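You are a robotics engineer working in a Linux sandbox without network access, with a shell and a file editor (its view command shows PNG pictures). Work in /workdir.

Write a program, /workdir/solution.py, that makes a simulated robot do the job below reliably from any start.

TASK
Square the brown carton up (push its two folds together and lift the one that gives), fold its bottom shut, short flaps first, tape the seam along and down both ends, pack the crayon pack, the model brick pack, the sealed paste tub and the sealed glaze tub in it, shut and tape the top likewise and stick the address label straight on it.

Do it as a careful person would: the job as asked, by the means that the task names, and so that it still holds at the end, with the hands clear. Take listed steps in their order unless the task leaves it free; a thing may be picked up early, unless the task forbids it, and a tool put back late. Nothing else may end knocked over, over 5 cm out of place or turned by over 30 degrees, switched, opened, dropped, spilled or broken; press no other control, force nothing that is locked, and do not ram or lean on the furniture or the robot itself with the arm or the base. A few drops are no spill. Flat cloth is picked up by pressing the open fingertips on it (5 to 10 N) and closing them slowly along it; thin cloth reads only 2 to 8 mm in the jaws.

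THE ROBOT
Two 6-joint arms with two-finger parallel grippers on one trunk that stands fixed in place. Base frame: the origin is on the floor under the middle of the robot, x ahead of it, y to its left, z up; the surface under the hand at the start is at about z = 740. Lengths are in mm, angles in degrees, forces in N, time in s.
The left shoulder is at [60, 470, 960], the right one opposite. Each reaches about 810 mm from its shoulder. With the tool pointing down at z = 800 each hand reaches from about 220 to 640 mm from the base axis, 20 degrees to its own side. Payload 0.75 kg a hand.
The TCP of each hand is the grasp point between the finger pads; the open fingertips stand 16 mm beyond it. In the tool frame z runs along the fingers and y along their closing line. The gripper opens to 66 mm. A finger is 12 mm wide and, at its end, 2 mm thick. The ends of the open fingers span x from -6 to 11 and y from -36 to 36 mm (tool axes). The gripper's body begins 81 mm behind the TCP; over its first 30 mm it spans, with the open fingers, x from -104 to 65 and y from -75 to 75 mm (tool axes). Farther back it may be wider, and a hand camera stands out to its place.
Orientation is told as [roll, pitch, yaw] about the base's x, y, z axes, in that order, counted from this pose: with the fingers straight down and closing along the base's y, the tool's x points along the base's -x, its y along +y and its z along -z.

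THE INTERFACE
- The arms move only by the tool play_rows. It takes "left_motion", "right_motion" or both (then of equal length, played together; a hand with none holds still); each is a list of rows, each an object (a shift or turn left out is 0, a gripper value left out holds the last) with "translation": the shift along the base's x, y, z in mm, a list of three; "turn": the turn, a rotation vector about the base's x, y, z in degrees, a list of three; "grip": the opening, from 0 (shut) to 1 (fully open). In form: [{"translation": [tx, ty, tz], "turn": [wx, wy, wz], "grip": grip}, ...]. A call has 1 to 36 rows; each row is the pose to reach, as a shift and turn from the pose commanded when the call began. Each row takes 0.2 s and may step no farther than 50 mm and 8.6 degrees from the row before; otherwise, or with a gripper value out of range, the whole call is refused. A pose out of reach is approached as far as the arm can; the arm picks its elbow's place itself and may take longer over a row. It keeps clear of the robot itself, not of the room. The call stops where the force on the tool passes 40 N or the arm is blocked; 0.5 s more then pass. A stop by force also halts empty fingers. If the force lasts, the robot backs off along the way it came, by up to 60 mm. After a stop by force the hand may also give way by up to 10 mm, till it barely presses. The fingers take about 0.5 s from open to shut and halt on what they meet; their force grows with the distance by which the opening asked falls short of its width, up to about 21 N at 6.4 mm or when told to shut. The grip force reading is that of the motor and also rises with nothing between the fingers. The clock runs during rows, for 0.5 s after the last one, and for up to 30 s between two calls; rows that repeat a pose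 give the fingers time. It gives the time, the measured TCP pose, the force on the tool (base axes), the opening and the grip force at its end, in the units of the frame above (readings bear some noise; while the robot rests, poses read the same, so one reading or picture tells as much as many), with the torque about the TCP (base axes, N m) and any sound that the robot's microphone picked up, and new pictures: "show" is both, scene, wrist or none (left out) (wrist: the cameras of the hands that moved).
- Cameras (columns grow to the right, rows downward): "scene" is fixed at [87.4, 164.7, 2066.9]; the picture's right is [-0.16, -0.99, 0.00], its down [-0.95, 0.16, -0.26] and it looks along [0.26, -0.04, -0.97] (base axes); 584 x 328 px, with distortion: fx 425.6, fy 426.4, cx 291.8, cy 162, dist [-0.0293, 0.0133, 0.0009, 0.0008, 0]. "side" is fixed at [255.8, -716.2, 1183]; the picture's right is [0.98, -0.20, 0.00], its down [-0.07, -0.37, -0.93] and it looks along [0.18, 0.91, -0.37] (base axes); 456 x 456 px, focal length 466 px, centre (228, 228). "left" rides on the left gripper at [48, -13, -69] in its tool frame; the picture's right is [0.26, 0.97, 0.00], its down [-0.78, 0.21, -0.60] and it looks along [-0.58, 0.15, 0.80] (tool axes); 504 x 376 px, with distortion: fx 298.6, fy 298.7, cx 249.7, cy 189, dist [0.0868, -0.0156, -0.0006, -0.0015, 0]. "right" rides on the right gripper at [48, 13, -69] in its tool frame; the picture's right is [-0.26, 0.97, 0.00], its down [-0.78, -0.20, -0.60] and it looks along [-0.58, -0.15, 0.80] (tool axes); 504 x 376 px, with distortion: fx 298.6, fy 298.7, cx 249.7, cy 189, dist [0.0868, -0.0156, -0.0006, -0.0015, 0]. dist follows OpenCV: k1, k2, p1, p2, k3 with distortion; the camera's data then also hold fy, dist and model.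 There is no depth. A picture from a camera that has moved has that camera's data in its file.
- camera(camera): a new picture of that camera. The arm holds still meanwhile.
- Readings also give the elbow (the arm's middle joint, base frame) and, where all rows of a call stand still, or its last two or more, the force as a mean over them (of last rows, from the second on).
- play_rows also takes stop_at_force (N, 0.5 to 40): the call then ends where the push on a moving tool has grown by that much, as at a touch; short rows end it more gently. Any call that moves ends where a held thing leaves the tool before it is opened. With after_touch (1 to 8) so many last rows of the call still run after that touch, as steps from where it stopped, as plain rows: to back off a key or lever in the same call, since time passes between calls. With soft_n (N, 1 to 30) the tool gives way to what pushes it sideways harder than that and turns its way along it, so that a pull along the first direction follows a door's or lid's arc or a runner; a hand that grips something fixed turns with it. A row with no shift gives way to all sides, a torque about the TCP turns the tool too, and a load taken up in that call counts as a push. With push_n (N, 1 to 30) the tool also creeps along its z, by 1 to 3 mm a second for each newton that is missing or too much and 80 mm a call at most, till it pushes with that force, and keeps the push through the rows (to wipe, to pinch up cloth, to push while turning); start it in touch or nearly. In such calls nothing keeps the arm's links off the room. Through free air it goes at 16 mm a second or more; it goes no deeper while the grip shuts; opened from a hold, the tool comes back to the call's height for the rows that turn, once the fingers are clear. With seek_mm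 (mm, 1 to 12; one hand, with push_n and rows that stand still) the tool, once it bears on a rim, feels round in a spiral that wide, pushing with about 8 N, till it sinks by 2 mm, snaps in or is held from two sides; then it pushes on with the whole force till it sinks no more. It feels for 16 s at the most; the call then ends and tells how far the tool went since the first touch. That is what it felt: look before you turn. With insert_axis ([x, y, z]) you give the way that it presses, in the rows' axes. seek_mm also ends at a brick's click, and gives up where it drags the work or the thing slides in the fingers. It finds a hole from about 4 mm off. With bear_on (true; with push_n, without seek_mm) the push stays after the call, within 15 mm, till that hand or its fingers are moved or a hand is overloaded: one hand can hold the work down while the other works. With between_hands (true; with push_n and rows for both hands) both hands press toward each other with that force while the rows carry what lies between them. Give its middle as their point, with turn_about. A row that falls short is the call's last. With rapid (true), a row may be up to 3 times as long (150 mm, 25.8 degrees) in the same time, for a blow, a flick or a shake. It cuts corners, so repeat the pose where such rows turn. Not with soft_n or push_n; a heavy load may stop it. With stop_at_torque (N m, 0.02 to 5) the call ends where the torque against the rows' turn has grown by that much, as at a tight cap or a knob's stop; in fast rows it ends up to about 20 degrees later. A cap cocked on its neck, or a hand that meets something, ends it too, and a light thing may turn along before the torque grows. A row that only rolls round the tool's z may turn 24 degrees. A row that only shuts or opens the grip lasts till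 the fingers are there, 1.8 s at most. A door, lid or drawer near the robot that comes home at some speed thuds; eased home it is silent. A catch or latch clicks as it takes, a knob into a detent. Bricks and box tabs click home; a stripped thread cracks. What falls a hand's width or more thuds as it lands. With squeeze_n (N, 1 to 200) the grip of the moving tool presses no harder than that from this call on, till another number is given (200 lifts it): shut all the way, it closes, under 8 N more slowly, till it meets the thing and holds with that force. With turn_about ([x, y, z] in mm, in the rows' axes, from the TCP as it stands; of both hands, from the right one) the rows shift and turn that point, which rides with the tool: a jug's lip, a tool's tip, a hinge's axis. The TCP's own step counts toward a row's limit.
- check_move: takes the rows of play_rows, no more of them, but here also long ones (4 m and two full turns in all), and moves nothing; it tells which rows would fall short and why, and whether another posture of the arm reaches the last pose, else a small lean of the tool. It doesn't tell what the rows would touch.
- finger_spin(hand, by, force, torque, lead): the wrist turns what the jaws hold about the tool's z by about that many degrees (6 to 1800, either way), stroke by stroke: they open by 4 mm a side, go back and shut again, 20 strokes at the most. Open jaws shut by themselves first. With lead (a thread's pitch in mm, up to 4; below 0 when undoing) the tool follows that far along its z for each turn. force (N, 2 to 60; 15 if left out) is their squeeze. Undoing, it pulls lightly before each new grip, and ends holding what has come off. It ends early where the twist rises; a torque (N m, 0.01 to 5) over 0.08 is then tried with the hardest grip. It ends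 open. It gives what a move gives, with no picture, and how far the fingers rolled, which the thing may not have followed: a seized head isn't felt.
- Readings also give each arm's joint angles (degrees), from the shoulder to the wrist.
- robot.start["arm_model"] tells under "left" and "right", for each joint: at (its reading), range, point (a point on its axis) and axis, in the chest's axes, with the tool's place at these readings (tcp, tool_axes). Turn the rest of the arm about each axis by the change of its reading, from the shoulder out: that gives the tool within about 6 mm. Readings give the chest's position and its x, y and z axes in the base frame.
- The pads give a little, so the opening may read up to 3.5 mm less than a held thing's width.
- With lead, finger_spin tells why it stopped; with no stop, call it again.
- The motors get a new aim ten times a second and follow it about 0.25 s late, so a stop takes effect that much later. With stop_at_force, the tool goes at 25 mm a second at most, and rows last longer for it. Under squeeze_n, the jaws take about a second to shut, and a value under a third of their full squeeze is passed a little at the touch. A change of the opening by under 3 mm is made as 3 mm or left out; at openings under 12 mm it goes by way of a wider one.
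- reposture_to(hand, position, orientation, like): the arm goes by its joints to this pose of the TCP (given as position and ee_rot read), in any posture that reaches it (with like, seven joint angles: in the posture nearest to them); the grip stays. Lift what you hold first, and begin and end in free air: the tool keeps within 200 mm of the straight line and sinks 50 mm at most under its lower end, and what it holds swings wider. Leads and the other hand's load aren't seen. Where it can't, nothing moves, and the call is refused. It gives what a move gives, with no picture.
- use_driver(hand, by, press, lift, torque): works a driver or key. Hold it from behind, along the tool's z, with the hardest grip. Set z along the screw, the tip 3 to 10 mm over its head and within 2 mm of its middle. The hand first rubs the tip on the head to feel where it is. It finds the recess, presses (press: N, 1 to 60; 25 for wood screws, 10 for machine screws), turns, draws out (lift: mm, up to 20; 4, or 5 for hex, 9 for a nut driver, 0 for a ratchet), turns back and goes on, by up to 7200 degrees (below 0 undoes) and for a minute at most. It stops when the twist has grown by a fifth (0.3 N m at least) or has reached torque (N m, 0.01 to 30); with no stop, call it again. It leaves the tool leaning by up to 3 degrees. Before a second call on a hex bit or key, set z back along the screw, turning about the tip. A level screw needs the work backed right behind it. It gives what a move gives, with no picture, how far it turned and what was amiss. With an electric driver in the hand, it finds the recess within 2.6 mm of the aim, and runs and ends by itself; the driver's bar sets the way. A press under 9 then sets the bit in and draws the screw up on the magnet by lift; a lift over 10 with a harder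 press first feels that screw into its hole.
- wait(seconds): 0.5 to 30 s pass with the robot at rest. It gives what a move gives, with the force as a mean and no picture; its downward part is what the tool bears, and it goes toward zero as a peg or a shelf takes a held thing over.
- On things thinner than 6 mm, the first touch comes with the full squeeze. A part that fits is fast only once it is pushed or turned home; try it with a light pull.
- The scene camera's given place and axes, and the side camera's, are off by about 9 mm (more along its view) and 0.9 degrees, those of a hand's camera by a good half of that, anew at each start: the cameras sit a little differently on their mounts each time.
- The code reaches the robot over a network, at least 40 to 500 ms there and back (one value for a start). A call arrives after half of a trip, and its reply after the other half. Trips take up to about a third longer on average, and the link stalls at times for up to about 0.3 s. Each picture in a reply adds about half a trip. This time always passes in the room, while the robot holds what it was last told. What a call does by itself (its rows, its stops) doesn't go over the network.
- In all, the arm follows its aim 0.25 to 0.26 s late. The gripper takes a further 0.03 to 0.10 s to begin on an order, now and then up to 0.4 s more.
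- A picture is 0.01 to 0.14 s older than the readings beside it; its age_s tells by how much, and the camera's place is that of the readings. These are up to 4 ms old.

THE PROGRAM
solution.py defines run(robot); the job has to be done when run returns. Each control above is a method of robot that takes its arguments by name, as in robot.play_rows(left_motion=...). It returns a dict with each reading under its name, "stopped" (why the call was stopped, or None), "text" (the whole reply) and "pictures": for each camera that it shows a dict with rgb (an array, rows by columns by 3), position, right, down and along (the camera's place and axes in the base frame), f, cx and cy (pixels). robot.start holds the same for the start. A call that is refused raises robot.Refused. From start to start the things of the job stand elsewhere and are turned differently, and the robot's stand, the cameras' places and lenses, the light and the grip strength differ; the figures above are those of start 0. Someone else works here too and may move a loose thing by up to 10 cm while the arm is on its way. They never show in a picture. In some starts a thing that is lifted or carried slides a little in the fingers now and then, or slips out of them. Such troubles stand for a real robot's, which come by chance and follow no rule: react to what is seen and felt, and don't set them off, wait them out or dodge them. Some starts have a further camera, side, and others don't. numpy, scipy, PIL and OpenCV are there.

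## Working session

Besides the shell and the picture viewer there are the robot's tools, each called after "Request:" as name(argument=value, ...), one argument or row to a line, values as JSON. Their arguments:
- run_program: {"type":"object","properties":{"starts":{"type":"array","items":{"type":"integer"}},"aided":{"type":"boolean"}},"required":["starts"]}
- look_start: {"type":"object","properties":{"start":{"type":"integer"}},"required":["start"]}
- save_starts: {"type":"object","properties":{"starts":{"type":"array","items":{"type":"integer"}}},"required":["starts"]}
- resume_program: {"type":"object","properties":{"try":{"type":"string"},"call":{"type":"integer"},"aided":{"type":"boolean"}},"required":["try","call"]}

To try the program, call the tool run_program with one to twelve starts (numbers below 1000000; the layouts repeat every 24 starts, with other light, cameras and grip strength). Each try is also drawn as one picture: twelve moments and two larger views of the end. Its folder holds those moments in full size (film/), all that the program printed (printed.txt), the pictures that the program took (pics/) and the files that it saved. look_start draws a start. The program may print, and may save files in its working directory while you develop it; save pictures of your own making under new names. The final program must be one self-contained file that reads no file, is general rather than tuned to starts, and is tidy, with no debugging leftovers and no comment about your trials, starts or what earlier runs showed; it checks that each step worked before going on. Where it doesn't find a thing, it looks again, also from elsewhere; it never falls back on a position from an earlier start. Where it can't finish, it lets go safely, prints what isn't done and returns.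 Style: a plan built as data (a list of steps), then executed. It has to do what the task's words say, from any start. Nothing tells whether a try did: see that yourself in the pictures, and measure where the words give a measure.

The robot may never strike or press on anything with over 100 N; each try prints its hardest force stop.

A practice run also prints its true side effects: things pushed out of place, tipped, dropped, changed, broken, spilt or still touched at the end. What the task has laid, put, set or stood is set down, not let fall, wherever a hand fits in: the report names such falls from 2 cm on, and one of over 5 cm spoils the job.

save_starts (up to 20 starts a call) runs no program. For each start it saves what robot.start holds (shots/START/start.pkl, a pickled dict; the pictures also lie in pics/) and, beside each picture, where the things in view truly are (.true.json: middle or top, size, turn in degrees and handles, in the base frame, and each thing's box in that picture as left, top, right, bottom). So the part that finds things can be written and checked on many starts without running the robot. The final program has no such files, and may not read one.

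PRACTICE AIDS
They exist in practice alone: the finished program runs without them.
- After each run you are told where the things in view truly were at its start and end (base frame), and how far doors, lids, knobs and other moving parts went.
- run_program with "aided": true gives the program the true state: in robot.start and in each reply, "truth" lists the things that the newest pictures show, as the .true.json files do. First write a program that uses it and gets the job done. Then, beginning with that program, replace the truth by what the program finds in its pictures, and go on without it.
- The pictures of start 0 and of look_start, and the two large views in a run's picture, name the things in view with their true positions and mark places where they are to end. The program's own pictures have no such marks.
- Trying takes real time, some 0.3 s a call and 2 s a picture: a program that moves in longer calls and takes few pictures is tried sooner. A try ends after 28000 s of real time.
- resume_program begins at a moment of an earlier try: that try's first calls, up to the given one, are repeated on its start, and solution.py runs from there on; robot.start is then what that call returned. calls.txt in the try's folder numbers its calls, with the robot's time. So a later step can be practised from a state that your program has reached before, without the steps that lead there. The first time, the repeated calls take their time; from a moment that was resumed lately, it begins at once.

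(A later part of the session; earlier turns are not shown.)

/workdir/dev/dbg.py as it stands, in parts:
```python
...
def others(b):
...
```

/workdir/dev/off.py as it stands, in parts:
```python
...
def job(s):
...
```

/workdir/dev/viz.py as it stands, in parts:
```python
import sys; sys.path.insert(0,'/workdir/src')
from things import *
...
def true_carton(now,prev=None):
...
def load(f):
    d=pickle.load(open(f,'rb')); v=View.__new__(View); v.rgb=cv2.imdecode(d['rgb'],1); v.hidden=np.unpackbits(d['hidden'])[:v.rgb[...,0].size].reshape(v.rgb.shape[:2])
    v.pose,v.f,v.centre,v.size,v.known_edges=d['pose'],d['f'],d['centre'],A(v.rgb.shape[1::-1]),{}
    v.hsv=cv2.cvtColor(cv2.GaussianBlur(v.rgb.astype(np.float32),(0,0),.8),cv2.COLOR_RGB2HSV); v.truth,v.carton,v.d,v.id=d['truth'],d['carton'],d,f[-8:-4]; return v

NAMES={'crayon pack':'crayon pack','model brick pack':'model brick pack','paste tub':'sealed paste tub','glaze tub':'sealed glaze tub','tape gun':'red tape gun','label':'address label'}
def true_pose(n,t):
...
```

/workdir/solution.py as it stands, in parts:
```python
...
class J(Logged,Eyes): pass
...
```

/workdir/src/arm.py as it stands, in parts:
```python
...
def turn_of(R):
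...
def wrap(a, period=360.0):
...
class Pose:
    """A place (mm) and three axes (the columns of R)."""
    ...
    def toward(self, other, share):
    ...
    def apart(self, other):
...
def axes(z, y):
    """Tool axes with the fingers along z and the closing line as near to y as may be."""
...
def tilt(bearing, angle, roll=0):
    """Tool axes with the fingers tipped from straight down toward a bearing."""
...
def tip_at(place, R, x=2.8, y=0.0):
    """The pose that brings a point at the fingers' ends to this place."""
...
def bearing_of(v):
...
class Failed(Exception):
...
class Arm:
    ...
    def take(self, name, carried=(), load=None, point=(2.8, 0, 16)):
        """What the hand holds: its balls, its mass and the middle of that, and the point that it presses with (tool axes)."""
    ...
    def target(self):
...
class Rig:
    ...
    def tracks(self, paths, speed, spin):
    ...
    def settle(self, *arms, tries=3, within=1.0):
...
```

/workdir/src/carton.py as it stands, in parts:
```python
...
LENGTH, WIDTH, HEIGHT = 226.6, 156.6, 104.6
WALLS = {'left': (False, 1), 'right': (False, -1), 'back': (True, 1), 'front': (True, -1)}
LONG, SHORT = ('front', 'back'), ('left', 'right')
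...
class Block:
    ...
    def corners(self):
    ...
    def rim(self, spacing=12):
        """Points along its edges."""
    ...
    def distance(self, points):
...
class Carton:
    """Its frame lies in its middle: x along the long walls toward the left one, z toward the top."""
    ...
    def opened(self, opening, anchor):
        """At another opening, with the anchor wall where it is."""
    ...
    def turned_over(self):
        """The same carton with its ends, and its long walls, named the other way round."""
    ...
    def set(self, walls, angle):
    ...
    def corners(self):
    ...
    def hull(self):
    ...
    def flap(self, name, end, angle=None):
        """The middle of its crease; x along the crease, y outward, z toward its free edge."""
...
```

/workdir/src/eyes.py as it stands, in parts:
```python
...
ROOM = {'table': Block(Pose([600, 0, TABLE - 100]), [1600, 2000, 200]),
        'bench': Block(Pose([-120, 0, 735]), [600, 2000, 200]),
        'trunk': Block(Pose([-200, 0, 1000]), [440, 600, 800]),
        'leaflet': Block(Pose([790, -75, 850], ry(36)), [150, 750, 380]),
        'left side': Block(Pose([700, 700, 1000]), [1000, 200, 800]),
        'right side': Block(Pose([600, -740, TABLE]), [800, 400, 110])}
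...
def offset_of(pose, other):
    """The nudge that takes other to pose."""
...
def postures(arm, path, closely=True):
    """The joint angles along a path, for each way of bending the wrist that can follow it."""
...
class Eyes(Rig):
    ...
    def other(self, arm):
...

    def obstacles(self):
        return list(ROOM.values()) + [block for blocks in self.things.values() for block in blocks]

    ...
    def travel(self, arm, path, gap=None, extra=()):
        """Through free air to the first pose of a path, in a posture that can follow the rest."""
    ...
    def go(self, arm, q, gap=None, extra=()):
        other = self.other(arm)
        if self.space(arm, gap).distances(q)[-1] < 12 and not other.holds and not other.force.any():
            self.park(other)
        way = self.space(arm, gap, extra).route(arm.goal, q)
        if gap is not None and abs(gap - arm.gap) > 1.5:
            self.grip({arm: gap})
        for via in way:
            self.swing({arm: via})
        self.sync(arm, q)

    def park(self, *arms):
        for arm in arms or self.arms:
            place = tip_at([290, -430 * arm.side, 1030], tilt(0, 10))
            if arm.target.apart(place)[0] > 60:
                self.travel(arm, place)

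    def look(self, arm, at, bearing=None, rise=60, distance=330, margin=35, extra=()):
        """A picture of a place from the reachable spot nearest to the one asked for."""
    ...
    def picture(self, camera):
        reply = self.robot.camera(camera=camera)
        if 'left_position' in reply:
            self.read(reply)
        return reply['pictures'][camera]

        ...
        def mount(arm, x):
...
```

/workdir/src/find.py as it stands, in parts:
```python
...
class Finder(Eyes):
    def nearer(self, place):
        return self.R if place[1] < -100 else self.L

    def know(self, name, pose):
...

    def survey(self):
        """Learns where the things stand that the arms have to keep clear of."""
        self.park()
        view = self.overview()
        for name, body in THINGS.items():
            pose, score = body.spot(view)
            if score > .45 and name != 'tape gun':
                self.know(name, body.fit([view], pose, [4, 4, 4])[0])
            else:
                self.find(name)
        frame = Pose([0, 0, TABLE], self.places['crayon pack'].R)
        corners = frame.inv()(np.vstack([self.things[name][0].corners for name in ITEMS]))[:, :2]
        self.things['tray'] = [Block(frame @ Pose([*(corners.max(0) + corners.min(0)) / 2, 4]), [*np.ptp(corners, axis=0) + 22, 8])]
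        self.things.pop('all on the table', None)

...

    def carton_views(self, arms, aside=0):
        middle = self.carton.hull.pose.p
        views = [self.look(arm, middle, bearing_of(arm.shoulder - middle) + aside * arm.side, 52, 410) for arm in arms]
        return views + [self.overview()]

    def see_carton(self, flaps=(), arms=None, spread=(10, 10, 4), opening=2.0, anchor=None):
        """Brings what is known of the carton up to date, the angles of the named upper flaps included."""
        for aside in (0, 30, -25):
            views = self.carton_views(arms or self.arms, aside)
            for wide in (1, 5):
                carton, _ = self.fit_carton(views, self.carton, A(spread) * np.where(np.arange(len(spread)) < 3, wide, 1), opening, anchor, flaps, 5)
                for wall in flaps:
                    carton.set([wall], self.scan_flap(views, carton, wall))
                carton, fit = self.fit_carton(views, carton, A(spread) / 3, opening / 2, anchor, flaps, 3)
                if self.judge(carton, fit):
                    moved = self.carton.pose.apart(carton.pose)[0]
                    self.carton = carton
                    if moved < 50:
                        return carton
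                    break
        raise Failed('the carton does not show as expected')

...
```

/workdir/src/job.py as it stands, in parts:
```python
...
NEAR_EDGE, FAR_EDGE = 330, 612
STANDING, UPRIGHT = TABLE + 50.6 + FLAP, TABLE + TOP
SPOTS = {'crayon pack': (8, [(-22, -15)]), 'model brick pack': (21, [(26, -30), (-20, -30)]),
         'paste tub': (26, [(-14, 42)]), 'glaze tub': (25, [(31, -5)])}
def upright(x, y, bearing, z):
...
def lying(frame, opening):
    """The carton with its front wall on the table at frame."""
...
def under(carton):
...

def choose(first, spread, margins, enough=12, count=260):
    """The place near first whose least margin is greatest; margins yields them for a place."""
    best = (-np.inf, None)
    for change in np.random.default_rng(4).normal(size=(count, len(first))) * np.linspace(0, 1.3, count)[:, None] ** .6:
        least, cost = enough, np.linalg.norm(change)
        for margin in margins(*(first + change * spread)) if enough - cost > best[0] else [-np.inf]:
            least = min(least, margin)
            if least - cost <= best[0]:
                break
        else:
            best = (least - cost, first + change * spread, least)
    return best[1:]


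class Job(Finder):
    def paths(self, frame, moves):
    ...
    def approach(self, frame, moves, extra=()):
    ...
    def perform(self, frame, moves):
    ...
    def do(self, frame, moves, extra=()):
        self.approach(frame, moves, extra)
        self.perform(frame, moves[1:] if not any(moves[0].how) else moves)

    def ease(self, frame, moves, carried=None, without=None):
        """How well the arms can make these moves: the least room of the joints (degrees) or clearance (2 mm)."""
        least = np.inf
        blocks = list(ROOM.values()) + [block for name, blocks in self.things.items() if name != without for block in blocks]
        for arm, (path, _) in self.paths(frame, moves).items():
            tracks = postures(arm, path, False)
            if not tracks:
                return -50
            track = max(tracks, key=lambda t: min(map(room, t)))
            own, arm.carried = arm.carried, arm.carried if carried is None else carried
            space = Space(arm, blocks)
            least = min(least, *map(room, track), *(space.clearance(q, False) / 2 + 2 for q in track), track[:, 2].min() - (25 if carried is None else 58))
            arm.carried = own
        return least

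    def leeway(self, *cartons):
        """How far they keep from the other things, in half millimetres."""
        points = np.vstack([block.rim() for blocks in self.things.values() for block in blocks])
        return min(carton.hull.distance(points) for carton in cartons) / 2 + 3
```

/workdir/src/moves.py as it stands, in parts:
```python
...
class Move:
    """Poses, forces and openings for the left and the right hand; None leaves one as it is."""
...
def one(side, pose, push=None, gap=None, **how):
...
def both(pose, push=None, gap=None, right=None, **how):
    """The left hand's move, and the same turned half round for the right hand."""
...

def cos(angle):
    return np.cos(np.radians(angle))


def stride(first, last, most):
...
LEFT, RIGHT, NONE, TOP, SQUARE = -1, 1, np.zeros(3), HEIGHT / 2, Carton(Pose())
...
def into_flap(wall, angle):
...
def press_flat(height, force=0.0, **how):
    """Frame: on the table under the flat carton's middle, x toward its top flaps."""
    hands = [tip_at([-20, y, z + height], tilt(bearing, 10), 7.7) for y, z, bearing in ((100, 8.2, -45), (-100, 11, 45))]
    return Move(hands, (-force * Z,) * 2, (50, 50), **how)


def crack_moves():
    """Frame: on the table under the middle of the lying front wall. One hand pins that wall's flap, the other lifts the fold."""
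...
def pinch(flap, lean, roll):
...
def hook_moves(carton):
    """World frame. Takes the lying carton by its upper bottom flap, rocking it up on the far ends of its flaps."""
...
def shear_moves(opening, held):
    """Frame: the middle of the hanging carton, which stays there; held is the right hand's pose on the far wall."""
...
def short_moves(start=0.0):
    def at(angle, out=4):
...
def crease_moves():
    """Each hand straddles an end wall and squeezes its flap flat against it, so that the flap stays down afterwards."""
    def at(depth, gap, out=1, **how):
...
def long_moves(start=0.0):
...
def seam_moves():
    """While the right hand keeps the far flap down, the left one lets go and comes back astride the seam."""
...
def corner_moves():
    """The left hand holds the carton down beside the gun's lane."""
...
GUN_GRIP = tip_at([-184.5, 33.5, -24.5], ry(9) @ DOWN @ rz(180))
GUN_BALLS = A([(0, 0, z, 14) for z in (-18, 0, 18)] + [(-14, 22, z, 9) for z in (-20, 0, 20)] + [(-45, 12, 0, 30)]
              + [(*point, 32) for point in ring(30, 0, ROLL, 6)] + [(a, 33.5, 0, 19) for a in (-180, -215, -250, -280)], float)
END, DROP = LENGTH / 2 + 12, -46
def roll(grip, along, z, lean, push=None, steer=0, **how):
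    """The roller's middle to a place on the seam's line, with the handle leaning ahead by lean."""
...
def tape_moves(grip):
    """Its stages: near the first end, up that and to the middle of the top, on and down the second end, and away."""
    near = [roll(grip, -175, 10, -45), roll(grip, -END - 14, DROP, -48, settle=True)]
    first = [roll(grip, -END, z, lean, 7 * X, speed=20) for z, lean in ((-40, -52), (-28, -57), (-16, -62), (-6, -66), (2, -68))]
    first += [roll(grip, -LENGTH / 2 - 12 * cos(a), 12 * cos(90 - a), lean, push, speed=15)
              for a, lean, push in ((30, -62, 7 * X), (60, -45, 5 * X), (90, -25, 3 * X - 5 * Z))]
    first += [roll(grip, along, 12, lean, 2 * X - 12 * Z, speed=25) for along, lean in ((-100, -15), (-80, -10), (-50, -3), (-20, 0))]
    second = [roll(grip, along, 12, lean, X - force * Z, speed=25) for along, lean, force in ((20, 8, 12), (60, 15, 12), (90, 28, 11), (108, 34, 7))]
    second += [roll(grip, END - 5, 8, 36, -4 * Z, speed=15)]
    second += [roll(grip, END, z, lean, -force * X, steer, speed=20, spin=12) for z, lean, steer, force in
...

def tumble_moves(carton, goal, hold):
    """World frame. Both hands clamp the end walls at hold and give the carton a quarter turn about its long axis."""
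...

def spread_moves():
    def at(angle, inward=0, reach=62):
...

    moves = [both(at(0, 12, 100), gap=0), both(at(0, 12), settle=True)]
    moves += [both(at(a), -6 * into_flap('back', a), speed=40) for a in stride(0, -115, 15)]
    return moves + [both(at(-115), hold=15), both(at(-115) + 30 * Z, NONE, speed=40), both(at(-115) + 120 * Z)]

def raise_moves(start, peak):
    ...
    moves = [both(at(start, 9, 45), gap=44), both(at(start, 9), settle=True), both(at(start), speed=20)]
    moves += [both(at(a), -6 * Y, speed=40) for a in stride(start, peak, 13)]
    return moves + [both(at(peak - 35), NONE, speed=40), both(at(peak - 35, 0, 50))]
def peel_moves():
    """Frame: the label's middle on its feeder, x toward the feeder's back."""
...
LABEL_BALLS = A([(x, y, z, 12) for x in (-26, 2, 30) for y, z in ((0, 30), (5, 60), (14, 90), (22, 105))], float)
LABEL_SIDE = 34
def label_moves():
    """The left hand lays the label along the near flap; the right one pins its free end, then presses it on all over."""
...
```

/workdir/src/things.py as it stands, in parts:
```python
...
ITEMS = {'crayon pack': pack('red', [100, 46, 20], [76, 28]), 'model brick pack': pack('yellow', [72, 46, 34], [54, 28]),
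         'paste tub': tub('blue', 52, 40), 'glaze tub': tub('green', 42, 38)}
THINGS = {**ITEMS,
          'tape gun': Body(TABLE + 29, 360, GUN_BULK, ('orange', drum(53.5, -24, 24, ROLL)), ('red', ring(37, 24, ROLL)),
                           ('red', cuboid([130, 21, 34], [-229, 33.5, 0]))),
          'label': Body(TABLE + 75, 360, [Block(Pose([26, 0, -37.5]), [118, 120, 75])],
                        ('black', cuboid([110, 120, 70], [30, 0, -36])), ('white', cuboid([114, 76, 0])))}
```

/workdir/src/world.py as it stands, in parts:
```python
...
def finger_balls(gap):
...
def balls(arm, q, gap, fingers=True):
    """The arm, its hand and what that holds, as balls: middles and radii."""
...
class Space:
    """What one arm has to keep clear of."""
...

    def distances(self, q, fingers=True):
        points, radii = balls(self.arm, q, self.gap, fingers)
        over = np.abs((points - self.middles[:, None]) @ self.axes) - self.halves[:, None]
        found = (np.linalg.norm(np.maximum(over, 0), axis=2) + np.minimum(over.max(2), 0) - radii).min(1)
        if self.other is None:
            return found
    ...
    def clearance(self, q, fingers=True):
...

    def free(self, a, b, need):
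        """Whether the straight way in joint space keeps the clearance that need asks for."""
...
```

```bash
cd /workdir; cat > tmp/t7.py <<'E'
import sys; sys.path.insert(0,'/workdir/dev')
from off import *
b=job(22); GB=np.column_stack([GUN_GRIP.inv()(GUN_BALLS[:,:3]),GUN_BALLS[:,3]])
def why(F,moves,carried=None):
    bl=list(ROOM.values()); nm=list(ROOM)
    for arm,(path,_) in b.paths(F,moves).items():
        t=max(postures(arm,path,False),key=lambda t:min(map(room,t))); arm.carried=np.zeros((0,4)) if carried is None else carried
        r=np.minimum(t-LIMITS[:,0],LIMITS[:,1]-t); D=A([Space(arm,bl).distances(q,False) for q in t]); arm.take(None)
        print('  ',arm.name,'room',r.min(0).round(),'at',r.min(1).argmin(),'J3',t[:,2].min().round(),t[:,2].argmin(),'clear',D.min().round(),nm[D.min(0).argmin()],D.min(1).argmin(),'of',len(t))
for z in(STANDING,UPRIGHT):
    F=upright(412,-105,114,z); print(z)
    why(F,short_moves()); why(F,long_moves()); why(F,sum(tape_moves(GUN_GRIP),[]),GB); why(F,sum(corner_moves(),[]))
F=upright(412,-105,114,STANDING); c=Carton(F); c.set(WALLS,90); half=Pose([412,-85,740+78.3],rz(105)@rx(90)); why(Pose(),tumble_moves(c,half,(35,0)))
print('second'); 
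for g in((370,0,95),(380,-30,95),(400,-60,100)): why(Pose(),tumble_moves(c.at(half),upright(*g,UPRIGHT)@Pose(R=rx(180)),(35,-40)))
print('crack')
for x,y,a in((465,-20,0),(465,-50,0),(510,-50,0),(510,-20,8),(450,0,-10),(465,20,0)):
    F=Pose([x,y,740],rz(a)); print(x,y,a); why(F,sum(crack_moves(),[])); why(Pose(),hook_moves(lying(F,55)))
E
python3 tmp/t7.py
```

```text
866.6
   right room [145.  43.  64. 151.  41.  84.] at 0 J3 72.0 10 clear 131.0 trunk 5 of 11
   left room [118.  30.  46. 170.  56.   5.] at 8 J3 54.0 5 clear 92.0 trunk 10 of 11
   right room [144.  17.  20. 129.  33.  62.] at 0 J3 28.0 0 clear 116.0 bench 0 of 10
   left room [108.  28.  49. 169.  83. 148.] at 9 J3 57.0 0 clear 67.0 trunk 0 of 10
   right room [ 92.  18.  44. 103.  34.  40.] at 25 J3 65.0 25 clear 26.0 trunk 22 of 35
   left room [138.  24.  54. 108.  54.  76.] at 2 J3 62.0 1 clear 122.0 bench 2 of 5
792.3
   right room [145.  36.  74. 149.  53.  89.] at 7 J3 82.0 10 clear 131.0 trunk 5 of 11
   left room [118.  26.  54. 169.  69.   6.] at 5 J3 62.0 5 clear 92.0 trunk 5 of 11
   right room [144.  18.  36. 128.  44.  54.] at 0 J3 44.0 0 clear 117.0 bench 0 of 10
   left room [108.  23.  55. 167.  94. 147.] at 9 J3 63.0 9 clear 67.0 trunk 0 of 10
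   right room [ 92.   9.  42. 107.  22.  48.] at 25 J3 63.0 25 clear 11.0 bench 25 of 35
   left room [138.  17.  56. 104.  58.  67.] at 2 J3 64.0 2 clear 95.0 table 2 of 5
   right room [165.  19.  77.  69.  10.  87.] at 11 J3 86.0 11 clear 70.0 table 10 of 12
   left room [113.  29.  52. 125.  38. 108.] at 10 J3 112.0 10 clear 26.0 bench 0 of 12
second
   right room [154.  21.  64.  78.  19.  95.] at 0 J3 98.0 10 clear 49.0 table 10 of 12
   left room [123.  26.  49.  99.  27. 105.] at 10 J3 112.0 10 clear 46.0 bench 0 of 12
   right room [159.  21.  64.  78.  19.  95.] at 0 J3 98.0 10 clear 49.0 table 10 of 12
   left room [123.  24.  49. 101.  30. 102.] at 10 J3 107.0 10 clear 46.0 bench 0 of 12
   right room [163.  16.  64.  76.  15.  89.] at 11 J3 86.0 10 clear 49.0 table 10 of 12
   left room [123.  24.  49. 110.  34. 103.] at 10 J3 106.0 10 clear 46.0 bench 0 of 12
crack
465 -20 0
   right room [128.  46.  40.  64.  89. 115.] at 1 J3 111.0 15 clear 54.0 table 3 of 26
   left room [ 97.  15.  65. 112.  73. 155.] at 5 J3 73.0 4 clear 7.0 bench 7 of 8
   right room [110.  52.  36. 135.  62.  86.] at 0 J3 119.0 5 clear 47.0 bench 0 of 7
465 -50 0
   right room [132.  47.  39.  68.  84. 114.] at 1 J3 116.0 15 clear 54.0 table 3 of 26
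   left room [ 96.  10.  53. 117.  68. 162.] at 5 J3 61.0 4 clear 7.0 bench 7 of 8
   right room [114.  54.  31. 141.  61.  82.] at 0 J3 124.0 5 clear 47.0 bench 0 of 7
510 -50 0
   right room [136.  43.  48.  80.  83. 125.] at 3 J3 108.0 15 clear 54.0 table 3 of 26
   left room [101.   7.  46. 118.  69. 163.] at 5 J3 54.0 4 clear 15.0 table 5 of 8
   right room [123.  51.  36. 152.  65.  76.] at 0 J3 117.0 5 clear 80.0 bench 0 of 7
510 -20 8
   right room [137.  38.  60.  98.  76. 137.] at 3 J3 101.0 15 clear 54.0 table 3 of 26
   left room [101.   5.  43. 121.  62. 165.] at 5 J3 51.0 4 clear 15.0 table 5 of 8
   right room [130.  50.  39. 150.  68.  48.] at 0 J3 110.0 5 clear 103.0 bench 0 of 7
450 0 -10
   right room [119.  49.  30.  19.  98.  81.] at 3 J3 108.0 15 clear 45.0 bench 2 of 26
   left room [ 97.  24.  78.  94.  86. 142.] at 5 J3 94.0 4 clear -1.0 bench 5 of 8
   right room [96. 47. 48. 60. 76. 51.] at 1 J3 116.0 5 clear 33.0 bench 1 of 7
465 20 0
   right room [124.  45.  43.  59.  94. 117.] at 1 J3 103.0 15 clear 54.0 table 3 of 26
   left room [ 98.  20.  78. 105.  78. 147.] at 5 J3 86.0 4 clear 7.0 bench 7 of 8
   right room [107.  48.  44. 129.  63.  91.] at 0 J3 112.0 5 clear 47.0 bench 0 of 7
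```

```bash
cd /workdir; python3 - <<'E'
s=open('src/moves.py').read()
s=s.replace('''def cos(angle):''','''def each(left, right):
    """The left hand's part of some moves, together with the right hand's part of others."""
    return [Move((a.poses[0], b.poses[1]), (a.push[0], b.push[1]), a.gaps, **a.how) for a, b in zip(left, right)]


def cos(angle):''')
s=s.replace("tip_at([-20, y, z + height], tilt(bearing, 10), 7.7) for y, z, bearing in ((100, 8.2, -45), (-100, 11, 45))","tip_at([-35, y, z + height], tilt(bearing, 12), 7.7) for y, z, bearing in ((125, 9, -45), (-125, 12.4, 45))")
s=s.replace('''def spread_moves():''','''def spread_moves(start, peak):''')
s=s.replace('''    moves = [both(at(0, 12, 100), gap=0), both(at(0, 12), settle=True)]
    moves += [both(at(a), -6 * into_flap('back', a), speed=40) for a in stride(0, -115, 15)]
    return moves + [both(at(-115), hold=15), both(at(-115) + 30 * Z, NONE, speed=40), both(at(-115) + 120 * Z)]''','''    moves = [both(at(start, 12, 100), gap=0), both(at(start, 12), settle=True)]
    moves += [both(at(a), -6 * into_flap('back', a), speed=40) for a in np.linspace(start, peak, 9)[1:]]
    eased = at(max(peak, -65), 14) if peak < -65 else at(start, 12)
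    return moves + [both(at(peak), hold=15), both(eased, NONE, speed=40), both(eased + 80 * Z)]''')
s=s.replace("for a in stride(start, peak, 13)]","for a in np.linspace(start, peak, 8)[1:]]")
s=s.replace("roll(grip, -175, 10, -45), roll(grip, -END - 14, DROP, -48, settle=True)]","roll(grip, -175, 25, -45), roll(grip, -END - 14, DROP, -55, settle=True)]")
s=s.replace("    first = [roll(grip, -END, z, lean, 7 * X, speed=20) for z, lean in ((-40, -52), (-28, -57), (-16, -62), (-6, -66), (2, -68))]",
"""    first = [roll(grip, -END, DROP, -55, force * X, speed=15, hold=2) for force in (0, 3, 5, 7)]
    first += [roll(grip, -END, z, lean, 7 * X, speed=20) for z, lean in ((-37, -57), (-27, -60), (-16, -63), (-6, -66), (2, -68))]""")
s=s.replace("GUN_BALLS = A(","HANGING_GRIP = Pose(GUN_GRIP.p, ry(-7) @ GUN_GRIP.R)\nGUN_BALLS = A(")
open('src/moves.py','w').write(s)

s=open('src/eyes.py').read()
s=s.replace('''        for arm in arms or self.arms:
            place =''','''        for arm in arms or self.idle():
            place =''')
s=s.replace("< 12 and not other.holds and not other.force.any():","< 12 and other in self.idle():")
s=s.replace('''    def obstacles(self):''','''    def idle(self):
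        return [arm for arm in self.arms if not arm.holds and not arm.force.any()]

    def obstacles(self):''')
open('src/eyes.py','w').write(s)

s=open('src/find.py').read()
s=s.replace("        return self.R if place[1] < -100 else self.L\n","        return min(self.idle(), key=lambda arm: np.linalg.norm(arm.shoulder - place) + 100 * arm.side)\n")
s=s.replace('''    def survey(self):''','''    def confirm(self, name, arm):
        """A last picture from just short of a thing: its pose as this hand sees it."""
        pose, fit = THINGS[name].fit([self.view(arm)], self.places[name], [3, 3, 2])
        if fit.share < .3 or fit.found < 12 or pose.apart(self.places[name])[0] > 8:
            raise Failed(f'the {name} is no longer where it was')
        return pose

    def survey(self):''')
s=s.replace('''        middle = self.carton.hull.pose.p
        views = [self.look(arm, middle, bearing_of(arm.shoulder - middle) + aside * arm.side, 52, 410) for arm in arms]
        return views + [self.overview()]''','''        middle = self.carton.hull.pose.p
        views = [self.look(arm, middle, bearing_of(arm.shoulder - middle) + aside * arm.side, 52, 410) for arm in self.idle()]
        return views + [self.overview()]''').replace("def carton_views(self, arms, aside=0)","def carton_views(self, aside)").replace("self.carton_views(arms or self.arms, aside)","self.carton_views(aside)").replace("flaps=(), arms=None, spread","flaps=(), spread")
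open('src/find.py','w').write(s)

s=open('src/job.py').read()
a=s.index("    def leeway(self")
s=s[:a]+'''    def leeway(self, *cartons):
        """How far they keep from the other things, on the same scale."""
        points = np.vstack([block.rim() for blocks in self.things.values() for block in blocks])
        return min(block.distance(points) for carton in cartons for block in carton.blocks().values()) / 2 + 2

    # ---- squaring up

    def line_up(self):
        """Drags the flat carton to where both hands can work on it."""
        def margins(x, y, yaw):
            frame = Pose([x, y, TABLE], rz(yaw))
            yield frame([-126.6, -25, 0])[0] - NEAR_EDGE + 6
            yield farthest - lying(frame, 2).corners[:, 0].max() + 12
            yield self.leeway(lying(frame, 2), lying(frame, 110))
            yield self.ease(frame, sum(crack_moves(), []))
            yield self.ease(Pose(), hook_moves(lying(frame, 55)))

        farthest = max(FAR_EDGE, self.carton.corners[:, 0].max())
        for attempt in range(4):
            now = under(self.see_carton(spread=(5, 5, 2), opening=1, anchor='front'))
            (x, y, yaw), least = choose(A([max(now.p[0], 472), now.p[1], 0]), [12, 12, 4], margins, 10)
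            if min(margins(*now.p[:2], bearing_of(now.R[:, 0]))) > least - 2 - attempt:
                return
            start, goal = (frame @ Pose([0, -75, 0]) for frame in (now, Pose([x, y, TABLE], rz(yaw))))
            self.do(start, [press_flat(50), press_flat(6, settle=True), press_flat(0, speed=20), press_flat(0, 8)])
            for share in (.25, .5, .75, 1):
                self.perform(start.toward(goal, share), [press_flat(0, 8, speed=40, spin=12)])
            self.perform(goal, [press_flat(6, speed=30), press_flat(50)])
            self.carton = self.carton.at(goal @ start.inv() @ self.carton.pose)
        raise Failed('the flat carton does not get to a good place')

    def open_up(self):
        frame = under(self.carton)
        crack, widen, leave = crack_moves()
        self.do(frame, crack)
        flat = self.carton
        self.carton = max((self.fit_carton([self.overview(), self.view(self.R)], flat.opened(a, 'front'), [5, 8, 3], 5, 'front') for a in (4, 26)),
                          key=lambda pair: pair[1].found - .3 * pair[1].shown)[0]
        self.perform(frame, widen + leave)
        self.carton = self.carton.opened(55, 'front')
        if self.see_carton(opening=10, anchor='front').opening < 40:
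            raise Failed('the carton has not opened')

    def square_up(self):
        """Stands it bottom up, and shears it beyond square until it stays square."""
        R, carton = self.R, self.carton
        self.do(Pose(), hook_moves(carton))
        held = pinch(carton.flap('back', 'bottom'), 33, 0).inv() @ carton.pose
        carton = carton.at(R.target @ held).turned_over()
        held = R.target.inv() @ carton.pose
        points = held(carton.pose.inv()(carton.hull.rim(45)))
        R.take('carton', np.column_stack([points, [4] * len(points)]))
        wall = carton.wall('front').inv() @ R.target

        def margins(x, y):
            frame = upright(x, y, 90, STANDING + 10)
            yield self.leeway(Carton(frame, carton.opening), Carton(frame, 45))
            yield self.ease(frame, sum(shear_moves(carton.opening, wall), []), ())
            yield x - NEAR_EDGE - 70

        frame = upright(*choose(A([420, -65]), [15, 25], margins)[0], 90, STANDING + 10)
        self.move({R: R.target + 40 * Z})
        self.go(R, R.ik((frame + 45 * Z) @ held.inv(), A([0, 0, 0, R.goal[3], 60, R.goal[5]])))
        self.carton = carton.at(R.pose @ held)
        carton = self.see_carton(spread=(8, 8, 4, 8, 3, 3), opening=6, anchor='front')
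        wall = carton.wall('front').inv() @ R.target
        self.move({R: Carton(frame, carton.opening).wall('front') @ wall}, speed=40)
        for _ in range(3):
            self.carton = Carton(frame, self.carton.opening)
            push, back = shear_moves(self.carton.opening, wall)
            self.do(frame, push)
            self.pause(12)
            self.perform(frame, back)
            self.carton = Carton(frame)
            carton = self.see_carton(spread=(6, 6, 3, 5, 2, 2), opening=5, anchor='front')
            if carton.opening < 94:
                break
        self.move({R: upright(*frame.p[:2], 90, STANDING) @ carton.pose.inv() @ R.target}, speed=30)
        R.take(None)
        self.grip({R: 30})
        self.move({R: R.target @ Pose([0, 0, -60])})
        self.carton = Carton(upright(*frame.p[:2], 90, STANDING))
        if abs(self.see_carton(opening=4).opening - 90) > 5:
            raise Failed('the carton is not square')

    # ---- shutting and taping the end that is up

    def work_margins(self, x, y, bearing):
        frame = upright(x, y, bearing, self.carton.pose.p[2])
        yield self.leeway(self.carton.at(frame)) - 4
        yield self.ease(frame, short_moves()) + 3
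        yield self.ease(frame, sum(tape_moves(HANGING_GRIP), []), gun_in_hand(HANGING_GRIP)[0], 'tape gun')
        yield self.ease(frame, crease_moves() + long_moves() + sum(seam_moves(), []))
        yield self.ease(frame, [one(RIGHT, pinch(SQUARE.flap('front', 'top'), 30, 180))])
        if frame.p[2] > UPRIGHT + 20:
            yield self.ease(Pose(), tumble_moves(self.carton.at(frame), on_side(frame), (35, 0)))

    def carry(self, goal):
        """Takes the open carton by its far flap and sets it at goal."""
        R, carton = self.R, self.carton
        start, end = (pinch(c.flap('front', 'top'), 30, 180) for c in (carton, carton.at(goal)))
        self.travel(R, [start @ Pose([0, 0, -45]), start, end], 30)
        self.move({R: start}, speed=50)
        self.settle(R)
        self.grip({R: 0}, hold=4)
        self.move({R: [start + 3 * Z, end + 3 * Z, end]}, speed=50)
        self.settle(R)
        self.grip({R: 30})
        self.move({R: end @ Pose([0, 0, -60])})
        self.carton = carton.at(goal)

    def bring_to_work(self):
        place, least = choose(A([412, -105, 114]), [12, 16, 3], self.work_margins, 9)
        for attempt in range(4):
            pose = self.carton.pose
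            if min(self.work_margins(*pose.p[:2], bearing_of(pose.R[:, 0]))) > least - 2 - attempt:
                return
            self.carry(upright(*place, pose.p[2]))
            self.see_carton(LONG)
        raise Failed('the carton does not get to a good place')

    def stand_long_flaps(self):
        """Gets them upright or a little outward, clear of the short ones' way."""
        peaks = A([25.0, 25.0])
        for _ in range(5):
            angles = self.carton.angles(LONG)[::-1]
            if angles.max() > 3:
                self.do(self.carton.pose, each(*(spread_moves(a, min(a - 8, -30)) for a in angles)))
                self.carton.set(LONG, -12)
            elif angles.min() < -28:
                self.do(self.carton.pose, each(*(raise_moves(a, peak if a < -20 else a + 20) for a, peak in zip(angles, peaks))))
                self.carton.set(LONG, -15)
                peaks += 8
            else:
                return
            self.see_carton(LONG)
        raise Failed('the long flaps do not stand up')

    def fold_short_flaps(self):
        for _ in range(4):
            angles = self.carton.angles(SHORT)
            if angles.min() > 85:
                return
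            if angles.min() < 55:
                self.do(self.carton.pose, short_moves(max(0, angles.min() - 10)))
                self.carton.set(SHORT, 68)
            else:
                self.do(self.carton.pose, crease_moves())
                self.carton.set(SHORT, 93)
            self.see_carton(WALLS)
        raise Failed('the short flaps do not stay down')

    def fold_long_flaps(self):
        """It ends with the left hand holding both down."""
        carton = self.carton
        self.do(carton.pose, long_moves(carton.angles(LONG).min() - 2))
        let_go, hold, _ = seam_moves()
        self.perform(carton.pose, let_go)
        carton.set(['front'], 90)
        carton.set(['back'], 40)
        self.do(carton.pose, hold)
        carton.set(WALLS, 90)
        if self.L.pose.p[2] > self.L.target.p[2] + 9:
            raise Failed('the long flaps do not go down')
        self.see_carton(spread=(6, 6, 3), opening=1)

    def fetch_gun(self):
        R = self.R
        hand = self.find('tape gun') @ GUN_GRIP
        self.travel(R, [hand + 75 * Z, hand], 56)
        self.settle(R)
        hand = self.confirm('tape gun', R) @ GUN_GRIP
        self.move({R: hand + 12 * Z}, speed=60)
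        self.settle(R)
        self.move({R: hand}, speed=25)
        self.grip({R: 0}, hold=5)
        if not 15 < R.gap < 24:
            raise Failed('the hand has missed the handle')
        del self.things['tape gun']
        self.hold_gun(HANGING_GRIP)
        self.move({R: hand + 90 * Z}, speed=60)

    def hold_gun(self, grip):
        self.grip_on_gun = grip
        self.R.take('tape gun', *gun_in_hand(grip))

    def measure_gun(self):
        grip, fit = self.gun_grip(self.grip_on_gun, [self.view(self.L), self.view(self.R)])
        if fit.share < .3:
            raise Failed('the gun does not show in the hand')
        self.hold_gun(grip)
        return tape_moves(grip)

    def tape(self):
        frame = self.carton.pose
        stages = tape_moves(self.grip_on_gun)
        self.approach(frame, sum(stages, []))
        self.perform(frame, self.measure_gun()[0])
        near, first, second, cut, away = self.measure_gun()
        self.perform(frame, near[1:] + first)
        hold, leave = corner_moves()
        self.perform(frame, seam_moves()[2])
        self.do(frame, hold)
        self.perform(frame, second)
        for move in cut:
            self.perform(frame, [move])
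            if 'snap' in self.sounds:
                break
        self.perform(frame, away[:1] + leave)
        self.park(self.L)
        self.perform(frame, away[1:])

    def put_gun_back(self):
        R, pose = self.R, self.places['tape gun']
        hand = pose @ self.grip_on_gun
        self.travel(R, [hand + 80 * Z, hand])
        self.move({R: hand + 25 * Z}, speed=50)
        self.move({R: hand}, speed=20)
        R.take(None)
        self.grip({R: 50})
        self.move({R: hand + 110 * Z})
        self.know('tape gun', pose)

    def check_tape(self):
        carton = self.see_carton(LONG)
        for arm in self.arms:
            end = carton.pose([-arm.side * LENGTH / 2, 0, TOP - 15])
            self.look(arm, end, bearing_of(end - carton.pose.p), 42, 230)
        if carton.angles(LONG).min() < 80:
            raise Failed('the tape does not hold the flaps')
        carton.set(WALLS, 90)

    # ---- turning over and packing

    def turn_over(self):
        if self.carton.pose.R[2, 2] > .5:
            half = on_side(self.carton.pose)
            self.do(Pose(), tumble_moves(self.carton, half, (35, 0)))
            self.carton = self.carton.at(half)
            self.see_carton()

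        def margins(x, y, bearing):
            goal = upright(x, y, bearing, UPRIGHT) @ Pose(R=rx(180))
            yield self.leeway(self.carton.at(goal))
            yield self.ease(Pose(), tumble_moves(self.carton, goal, (35, -40)))

        goal = upright(*choose(A([375, -8, 95]), [8, 10, 3], margins)[0], UPRIGHT) @ Pose(R=rx(180))
        self.do(Pose(), tumble_moves(self.carton, goal, (35, -40)))
        self.carton = self.carton.at(goal).turned_over()
        self.see_carton(WALLS)

    def spread_long_flaps(self):
        for _ in range(3):
            angles = self.carton.angles(LONG)[::-1]
            if angles.max() < -52:
                return
            self.do(self.carton.pose, each(*(spread_moves(a, -115) for a in angles)))
            self.carton.set(LONG, -66)
            self.see_carton(LONG)
        raise Failed('the long flaps do not stay spread')

    def plan_packing(self, name, foot):
        """The grip that gives most room both for taking the thing and for putting it in: its pose on the foot, and both ends' frames."""
        (length, width, _), (height, spots) = THINGS[name].size, SPOTS[name]
        floor, space, found = self.carton.pose @ Pose([0, 0, 7.3 - TOP]), self.space(self.L, width + 10), []

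        def worth(path):
            return max([min(*map(room, t), *(space.clearance(q, False) for q in t)) for t in postures(self.L, path, False)], default=-99)

        for pitch in (-18, -9, 0, 9, 18):
            for along in (-15, 0, 15) if length > width else (0,):
                grip = tip_at([along, 0, height + abs(pitch) * .08], ry(pitch) @ DOWN)
                picks = [foot @ Pose(R=rz(yaw)) for yaw in range(0, 360, 180 if length > width else 30)]
                puts = [[floor @ Pose([*spot, 0], rz(yaw)) for spot in spots] for yaw in ((90, 270) if length > width else (75, 90, 105, 255, 270, 285))]
                pick = max(((min(worth([p @ grip + 60 * Z, p @ grip]), space.clearance_of(p @ grip, 66) + 12), p) for p in picks), key=lambda x: x[0])
                put = max(((worth([p[0] @ grip + 120 * Z] + [k @ grip for k in p] + [p[-1] @ grip + 120 * Z]), p) for p in puts), key=lambda x: x[0])
                found.append((min(pick[0], put[0], 20) - abs(along) * .05 - abs(pitch) * .02, grip, pick[1], put[1]))
        worth, *plan = max(found, key=lambda x: x[0])
        if worth < -3:
            raise Failed(f'there is no room to pack the {name}')
        return plan

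    def pack(self, name):
        L, (length, width, height) = self.L, THINGS[name].size
        pose = self.find(name)
        blocks = self.things.pop(name)
        grip, foot, spots = self.plan_packing(name, pose + -height / 2 * Z)
        self.travel(L, [foot @ grip + 55 * Z, foot @ grip], 66, blocks)
        self.settle(L)
        foot = self.confirm(name, L) @ pose.inv() @ foot
        self.move({L: foot @ grip + (height - grip([2.8, 0, 16])[2] + 5) * Z})
        self.settle(L)
        self.move({L: foot @ grip}, speed=40)
        self.grip({L: 0}, hold=5)
        middles = grip.inv()([[x, 0, height / 2] for x in np.linspace(width - length, length - width, 3) / 2])
        L.take(name, np.column_stack([middles, [np.hypot(width, height) / 2] * 3]))
        self.move({L: foot @ grip + 70 * Z}, speed=60)
        path = [spot @ grip for spot in spots]
        self.check_hold(L, width)
        self.travel(L, [path[0] + 135 * Z] + path)
        self.check_hold(L, width)
        self.move({L: path[0] + 30 * Z}, speed=60)
        self.settle(L)
        self.move({L: [pose + 3 * Z for pose in path] + path[-1:]}, speed=30)
        L.take(None)
        self.grip({L: width + 8})
        self.move({L: path[-1] + 135 * Z}, speed=60)

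    def check_hold(self, arm, width):
        if not width - 6 < arm.gap < width + 3:
            raise Failed(f'the {arm.holds} is not in the hand')

    def check_packing(self):
        carton = self.see_carton(LONG)
        self.look(self.L, carton.pose.p, rise=88, distance=300)

    # ---- the label

    def peel_label(self):
        reach, pull = peel_moves()
        frame = self.find('label')
        self.do(frame, reach[:1] + pull[-1:] * 0)
        self.settle(self.L)
        frame = self.confirm('label', self.L)
        self.perform(frame, reach[1:] + pull)
        self.L.take('label', LABEL_BALLS)
        self.view(self.L)

    def stick_label(self):
        frame = self.see_carton().pose
        lay, pin, press = label_moves()
        self.do(frame, lay)
        self.L.take(None)
        self.do(frame, pin)
        self.park(self.L)
        self.perform(frame, press)
        self.look(self.R, frame([0, LABEL_SIDE, TOP]), rise=75, distance=280)
'''
s=s.replace('''def choose(first''','''def on_side(pose):
    return Pose([pose.p[0], pose.p[1] + 20, TABLE + WIDTH / 2], rz(bearing_of(pose.R[:, 0]) - 9) @ rx(90))


def gun_in_hand(grip):
    """Its balls, its load and its roller, in the tool's axes."""
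    gun = grip.inv()
    return np.column_stack([gun(GUN_BALLS[:, :3]), GUN_BALLS[:, 3]]), (.3, gun([-110, 35, 0])), gun.p


def choose(first''')
s=s.replace("arm.carried if carried is None else carried","arm.carried if carried is None else A(carried).reshape(-1, 4)").replace("(25 if carried is None else 58)","(58 if without else 20)")
s=s.replace("self.perform(frame, moves[1:] if not any(moves[0].how) else moves)","self.perform(frame, moves[1:])")
s=s.replace("    def ease(self","    def pause(self, seconds):\n        self.read(self.robot.wait(seconds=seconds))\n\n    def ease(self")
open('src/job.py','w').write(s)
s=open('src/world.py').read()
s=s.replace('''    def free(self, a''','''    def clearance_of(self, pose, gap):
        """That of the fingers alone, at this pose of the hand."""
        fingers = finger_balls(gap)
        return (self.to_blocks(pose(fingers[:, :3])) - fingers[:, 3]).min()

    def free(self, a''')
s=s.replace('''    def distances(self, q, fingers=True):
        points, radii = balls(self.arm, q, self.gap, fingers)
        over = np.abs((points - self.middles[:, None]) @ self.axes) - self.halves[:, None]
        found = (np.linalg.norm(np.maximum(over, 0), axis=2) + np.minimum(over.max(2), 0) - radii).min(1)
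''','''    def to_blocks(self, points):
        over = np.abs((points - self.middles[:, None]) @ self.axes) - self.halves[:, None]
        return np.linalg.norm(np.maximum(over, 0), axis=2) + np.minimum(over.max(2), 0)

    def distances(self, q, fingers=True):
        points, radii = balls(self.arm, q, self.gap, fingers)
        found = (self.to_blocks(points) - radii).min(1)
''')
open('src/world.py','w').write(s)
E
cat > src/plan.py <<'E'
from job import *

# ---------------------------------------------------------------- the plan


def shut_and_tape(end):
    return [(f'fold the short {end} flaps', [('stand_long_flaps',), ('bring_to_work',), ('stand_long_flaps',), ('fold_short_flaps',)]),
            (f'shut and tape the {end}', [('fold_long_flaps',), ('fetch_gun',), ('tape',), ('put_gun_back',), ('check_tape',)])]


PLAN = [('get ready', [('calibrate',), ('survey',)]),
        ('square the carton up', [('line_up',), ('open_up',), ('square_up',)]),
        *shut_and_tape('bottom'),
        ('turn the carton over', [('turn_over',), ('spread_long_flaps',)]),
        *[(f'pack the {name}', [('pack', name)]) for name in ITEMS],
        ('check the packing', [('check_packing',)]),
        *shut_and_tape('top'),
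        ('stick the label on', [('peel_label',), ('stick_label',)]),
        ('clear the hands', [('park',)])]
E
cat > dev/harness.py <<'E'
"""logging wrapper for production classes"""
import sys,os,pickle,time,traceback; sys.path[:0]=['/workdir/src','/workdir/dev']
import viz; from viz import *
from plan import *
LOG=open('log.txt','a',buffering=1)
def fmt(w):
    if isinstance(w,(float,np.floating)): return '%.2f'%w if abs(w)<10 else '%.1f'%w
    return str(w)
def say(*w): print(*map(fmt,w),file=LOG)
class Counted:
    def __init__(s,robot,n=0): s.robot,s.n,s.start,s.Refused=robot,n,robot.start,robot.Refused
    def __getattr__(s,k):
        f=getattr(s.robot,k)
        def g(*a,**kw):
            try: r=f(*a,**kw)
            except s.Refused as e: say('    REFUSED',k,e); raise
            s.n+=1
            if r.get('stopped'): say('    STOP',s.n,r['stopped'][:150])
            for l in r['text'].splitlines():
                if l.startswith('heard'): say('    ',s.n,l[:80])
            return r
        return g
def like(t,c):
    """truth carton t, named like c"""
    best=None
    for k in(t,t.turned_over()):
        sw={'front':'back','back':'front','left':'right','right':'left'}
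        for m in(k,Carton(k.pose@Pose(R=rz(180)),k.opening,{(sw[w],e):a for (w,e),a in k.flaps.items()})):
            d=m.pose.apart(c.pose)[1]
            if best is None or d<best[0]: best=(d,m)
    return best[1]
class Dev(Job):
    def __init__(s,robot):
        s.tr={}; s.now={}; s.shots=0; s.G=None; s.tc=None; s.recent={}; super().__init__(Counted(robot))
    def note(s,*w): say('   ',*w)
    def read(s,r):
        super().read(r)
    def picture(s,c):
        r=s.robot.camera(camera=c); s.read(r) if 'left_position' in r else 0
        s.now={t['name']:t for t in r.get('truth') or []}; s.tr.update(s.now); s.recent.update(s.now); s.shots+=1; return r['pictures'][c]
    def keep(s,v,c):
        v.id='%04d%s'%(s.robot.n,c[0]); v.truth=s.now
        pickle.dump(dict(rgb=cv2.imencode('.png',v.rgb)[1],hidden=np.packbits(v.hidden),pose=v.pose,f=v.f,centre=v.centre,truth=s.now,carton=s.carton,G=s.G,places=s.places,grip=getattr(s,'grip_on_gun',None),L=(s.L.pose,s.L.gap),R=(s.R.pose,s.R.gap)),open('v%s.pkl'%v.id,'wb')); return v
    def view(s,arm): return s.keep(super().view(arm),arm.name)
    def overview(s): return s.keep(super().overview(),'scene')
    def true(s,c):
        t=true_carton(s.recent,s.tc)
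        if t is None or s.G is None: return None
        s.tc=t; return like(t.at(s.G@t.pose),c)
    def calibrate(s):
        super().calibrate(); t=true_carton(s.now)
        if t: s.G=s.carton.pose@t.pose.inv(); say('    gauge',offset_of(s.carton.pose,t.pose))
        for a in s.arms: say('   ',a.name,a.error,a.mount.p)
    def carton_views(s,aside):
        s.recent={}; s.views=super().carton_views(aside); return s.views
    def judge(s,c,fit):
        t=s.true(c); ok=super().judge(c,fit); T=lambda k:A([k.flaps[w,'top'] for w in WALLS]).round()
        say('    carton',s.views[0].id,c.pose.p.round(),'%.0f'%bearing_of(c.pose.R[:,0]),'open %.0f'%c.opening,T(c),'share %.2f/%d'%(fit.share,fit.found),'' if ok else 'BAD',*(['err',offset_of(c.pose,t.pose),'%.0f'%(c.opening-t.opening),T(t)] if t else []))
        return ok
    def thing(s,tag,n,P):
        t=s.tr.get(NAMES[n]); e=offset_of(P,s.G@true_pose(n,t))[[0,1,3,2]] if t and s.G else ''
        if t and s.G: e[3]=wrap(e[3],THINGS[n].period)
        say('   ',tag,n,s.robot.n,P.p.round(),'err',e); return P
    def find(s,n): return s.thing('find',n,super().find(n))
    def confirm(s,n,arm): return s.thing('confirm',n,super().confirm(n,arm))
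    def gun_grip(s,guess,views):
        g,f=super().gun_grip(guess,views); t=s.tr.get('red tape gun'); P=s.R.pose@g.inv()
        say('    grip',views[0].id,'pitch %.1f'%turn_of(g.R@(DOWN@rz(180)).T)[1],g.p-GUN_GRIP.p,'share %.2f/%d'%(f.share,f.found),*(['err',(P([-141.5,50.5,0])-s.G(t['centre']))@s.carton.pose.R,(P([-235.5,33.5,0])-s.G(t['handles'][0]))@s.carton.pose.R] if t and s.G else [])); return g,f
STEPS=[st for _,steps in PLAN for st in steps]
def drive(robot,state=None,last=99):
    if state:
        b=pickle.load(open(state,'rb')); n=b.robot; b.robot=Counted(robot,n); b.read(robot.start)
    else: b=Dev(robot); b.next=0
    while b.next<min(len(STEPS),last+1):
        name,*args=STEPS[b.next]; t0=time.time(); say(b.next,name,*args,'@%d'%b.robot.n)
        try: getattr(b,name)(*args)
        except Exception as e:
            say('FAILED @%d'%b.robot.n,repr(e)[:200],*['%s:%d'%(f.name,f.lineno) for f in traceback.extract_tb(e.__traceback__)[1:]]); b.overview(); return b
        b.next+=1; r,b.robot,b.views,b.reply=b.robot,b.robot.n,None,None; pickle.dump(b,open('s%02d_%d.pkl'%(b.next,r.n),'wb')); b.robot=r
    return b
E
sed -i 's/f\[-8:-4\]/f[-9:-4]/' dev/viz.py
cat > dev/dry.py <<'E'
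"""dry run on a layout: a perfect robot, no pictures"""
import sys; sys.path.insert(0,'/workdir/dev')
from off import *
import off,plan
class Rb:
    class Refused(Exception): pass
    def wait(s,**k): pass
class Dry(Job):
    def play(s,tracks,grips=None,hold=0,forces=None,**k):
        for a,t in tracks.items():
            a.goal=a.q=t[-1]
            if forces and a in forces: a.force=forces[a]
            if grips and a in grips: a.gap=max(grips[a],s.width) if grips[a]==0 else grips[a]
        for a,t in tracks.items():
            sp=Space(a,s.obstacles(),balls(s.other(a),s.other(a).goal,s.other(a).gap)); d=sp.distances(t[-1],False); 
            if d.min()<s.worst[0]: s.worst=(d.min(),a.name,(list(ROOM)+[n for n,b in s.things.items() for _ in b]+['arm'])[d.argmin()])
        s.calls+=1; s.sounds=''
    def sync(s,a,q): a.goal=a.q=q
    def pause(s,t): pass
    def view(s,a): pass
    def overview(s): pass
    def calibrate(s): pass
    def survey(s): pass
    def find(s,n):
        P=s.places[n]; s.look(s.nearer(P.p),P(THINGS[n].middle),rise=50,distance=280); s.width={'tape gun':19,'label':0}.get(n,THINGS[n].size[1]-2); return P
    def confirm(s,n,a): return s.places[n]
    def see_carton(s,*a,**k): s.carton_views(0); s.width=0; return s.carton
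    def fit_carton(s,v,g,*a):
        class F: found=g.opening; shown=0; share=1
        return g,F
    def gun_grip(s,g,v):
        class F: share=1
        return g,F
off.Job=Dry
if __name__=='__main__':
  import job as J,traceback
  ch=J.choose
  def choose(*a,**k):
    r=ch(*a,**k); notes.append('%s %.0f'%(r[0].round(),r[1])); return r
  J.choose=choose
  for s in map(int,sys.argv[1:]):
    b=off.job(s); b.robot=Rb(); b.calls=0; b.width=0; t0=time.time(); notes=[]
    if any(n not in b.places for n in THINGS): print(s,'incomplete'); continue
    for name,*args in [st for _,steps in plan.PLAN for st in steps]:
        b.worst=(99,); 
        try: getattr(b,name)(*args)
        except Exception as e: notes.append('FAILED %s %r %s'%(name,e,['%s:%d'%(f.name,f.lineno) for f in traceback.extract_tb(e.__traceback__)[1:]])); break
        if b.worst[0]<6: notes.append('%s:%.0f %s %s'%(name,b.worst[0],b.worst[1][0],b.worst[2]))
    print(s,'%.0fs %d'%(time.time()-t0,b.calls),' | '.join(dict.fromkeys(notes)),flush=True)
E
python3 dev/dry.py 22
```

```text
22 15s 107 [483. -11.  -1.] 9 | [483. -11.   0.] 9 | [424. -46.] 12 | square_up:-10 l arm | [ 411. -103.  116.] -6 | FAILED bring_to_work Unreachable('right') ['bring_to_work:207', 'carry:198', 'move:299', 'tracks:292', 'ik:163', 'solve:141']
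```

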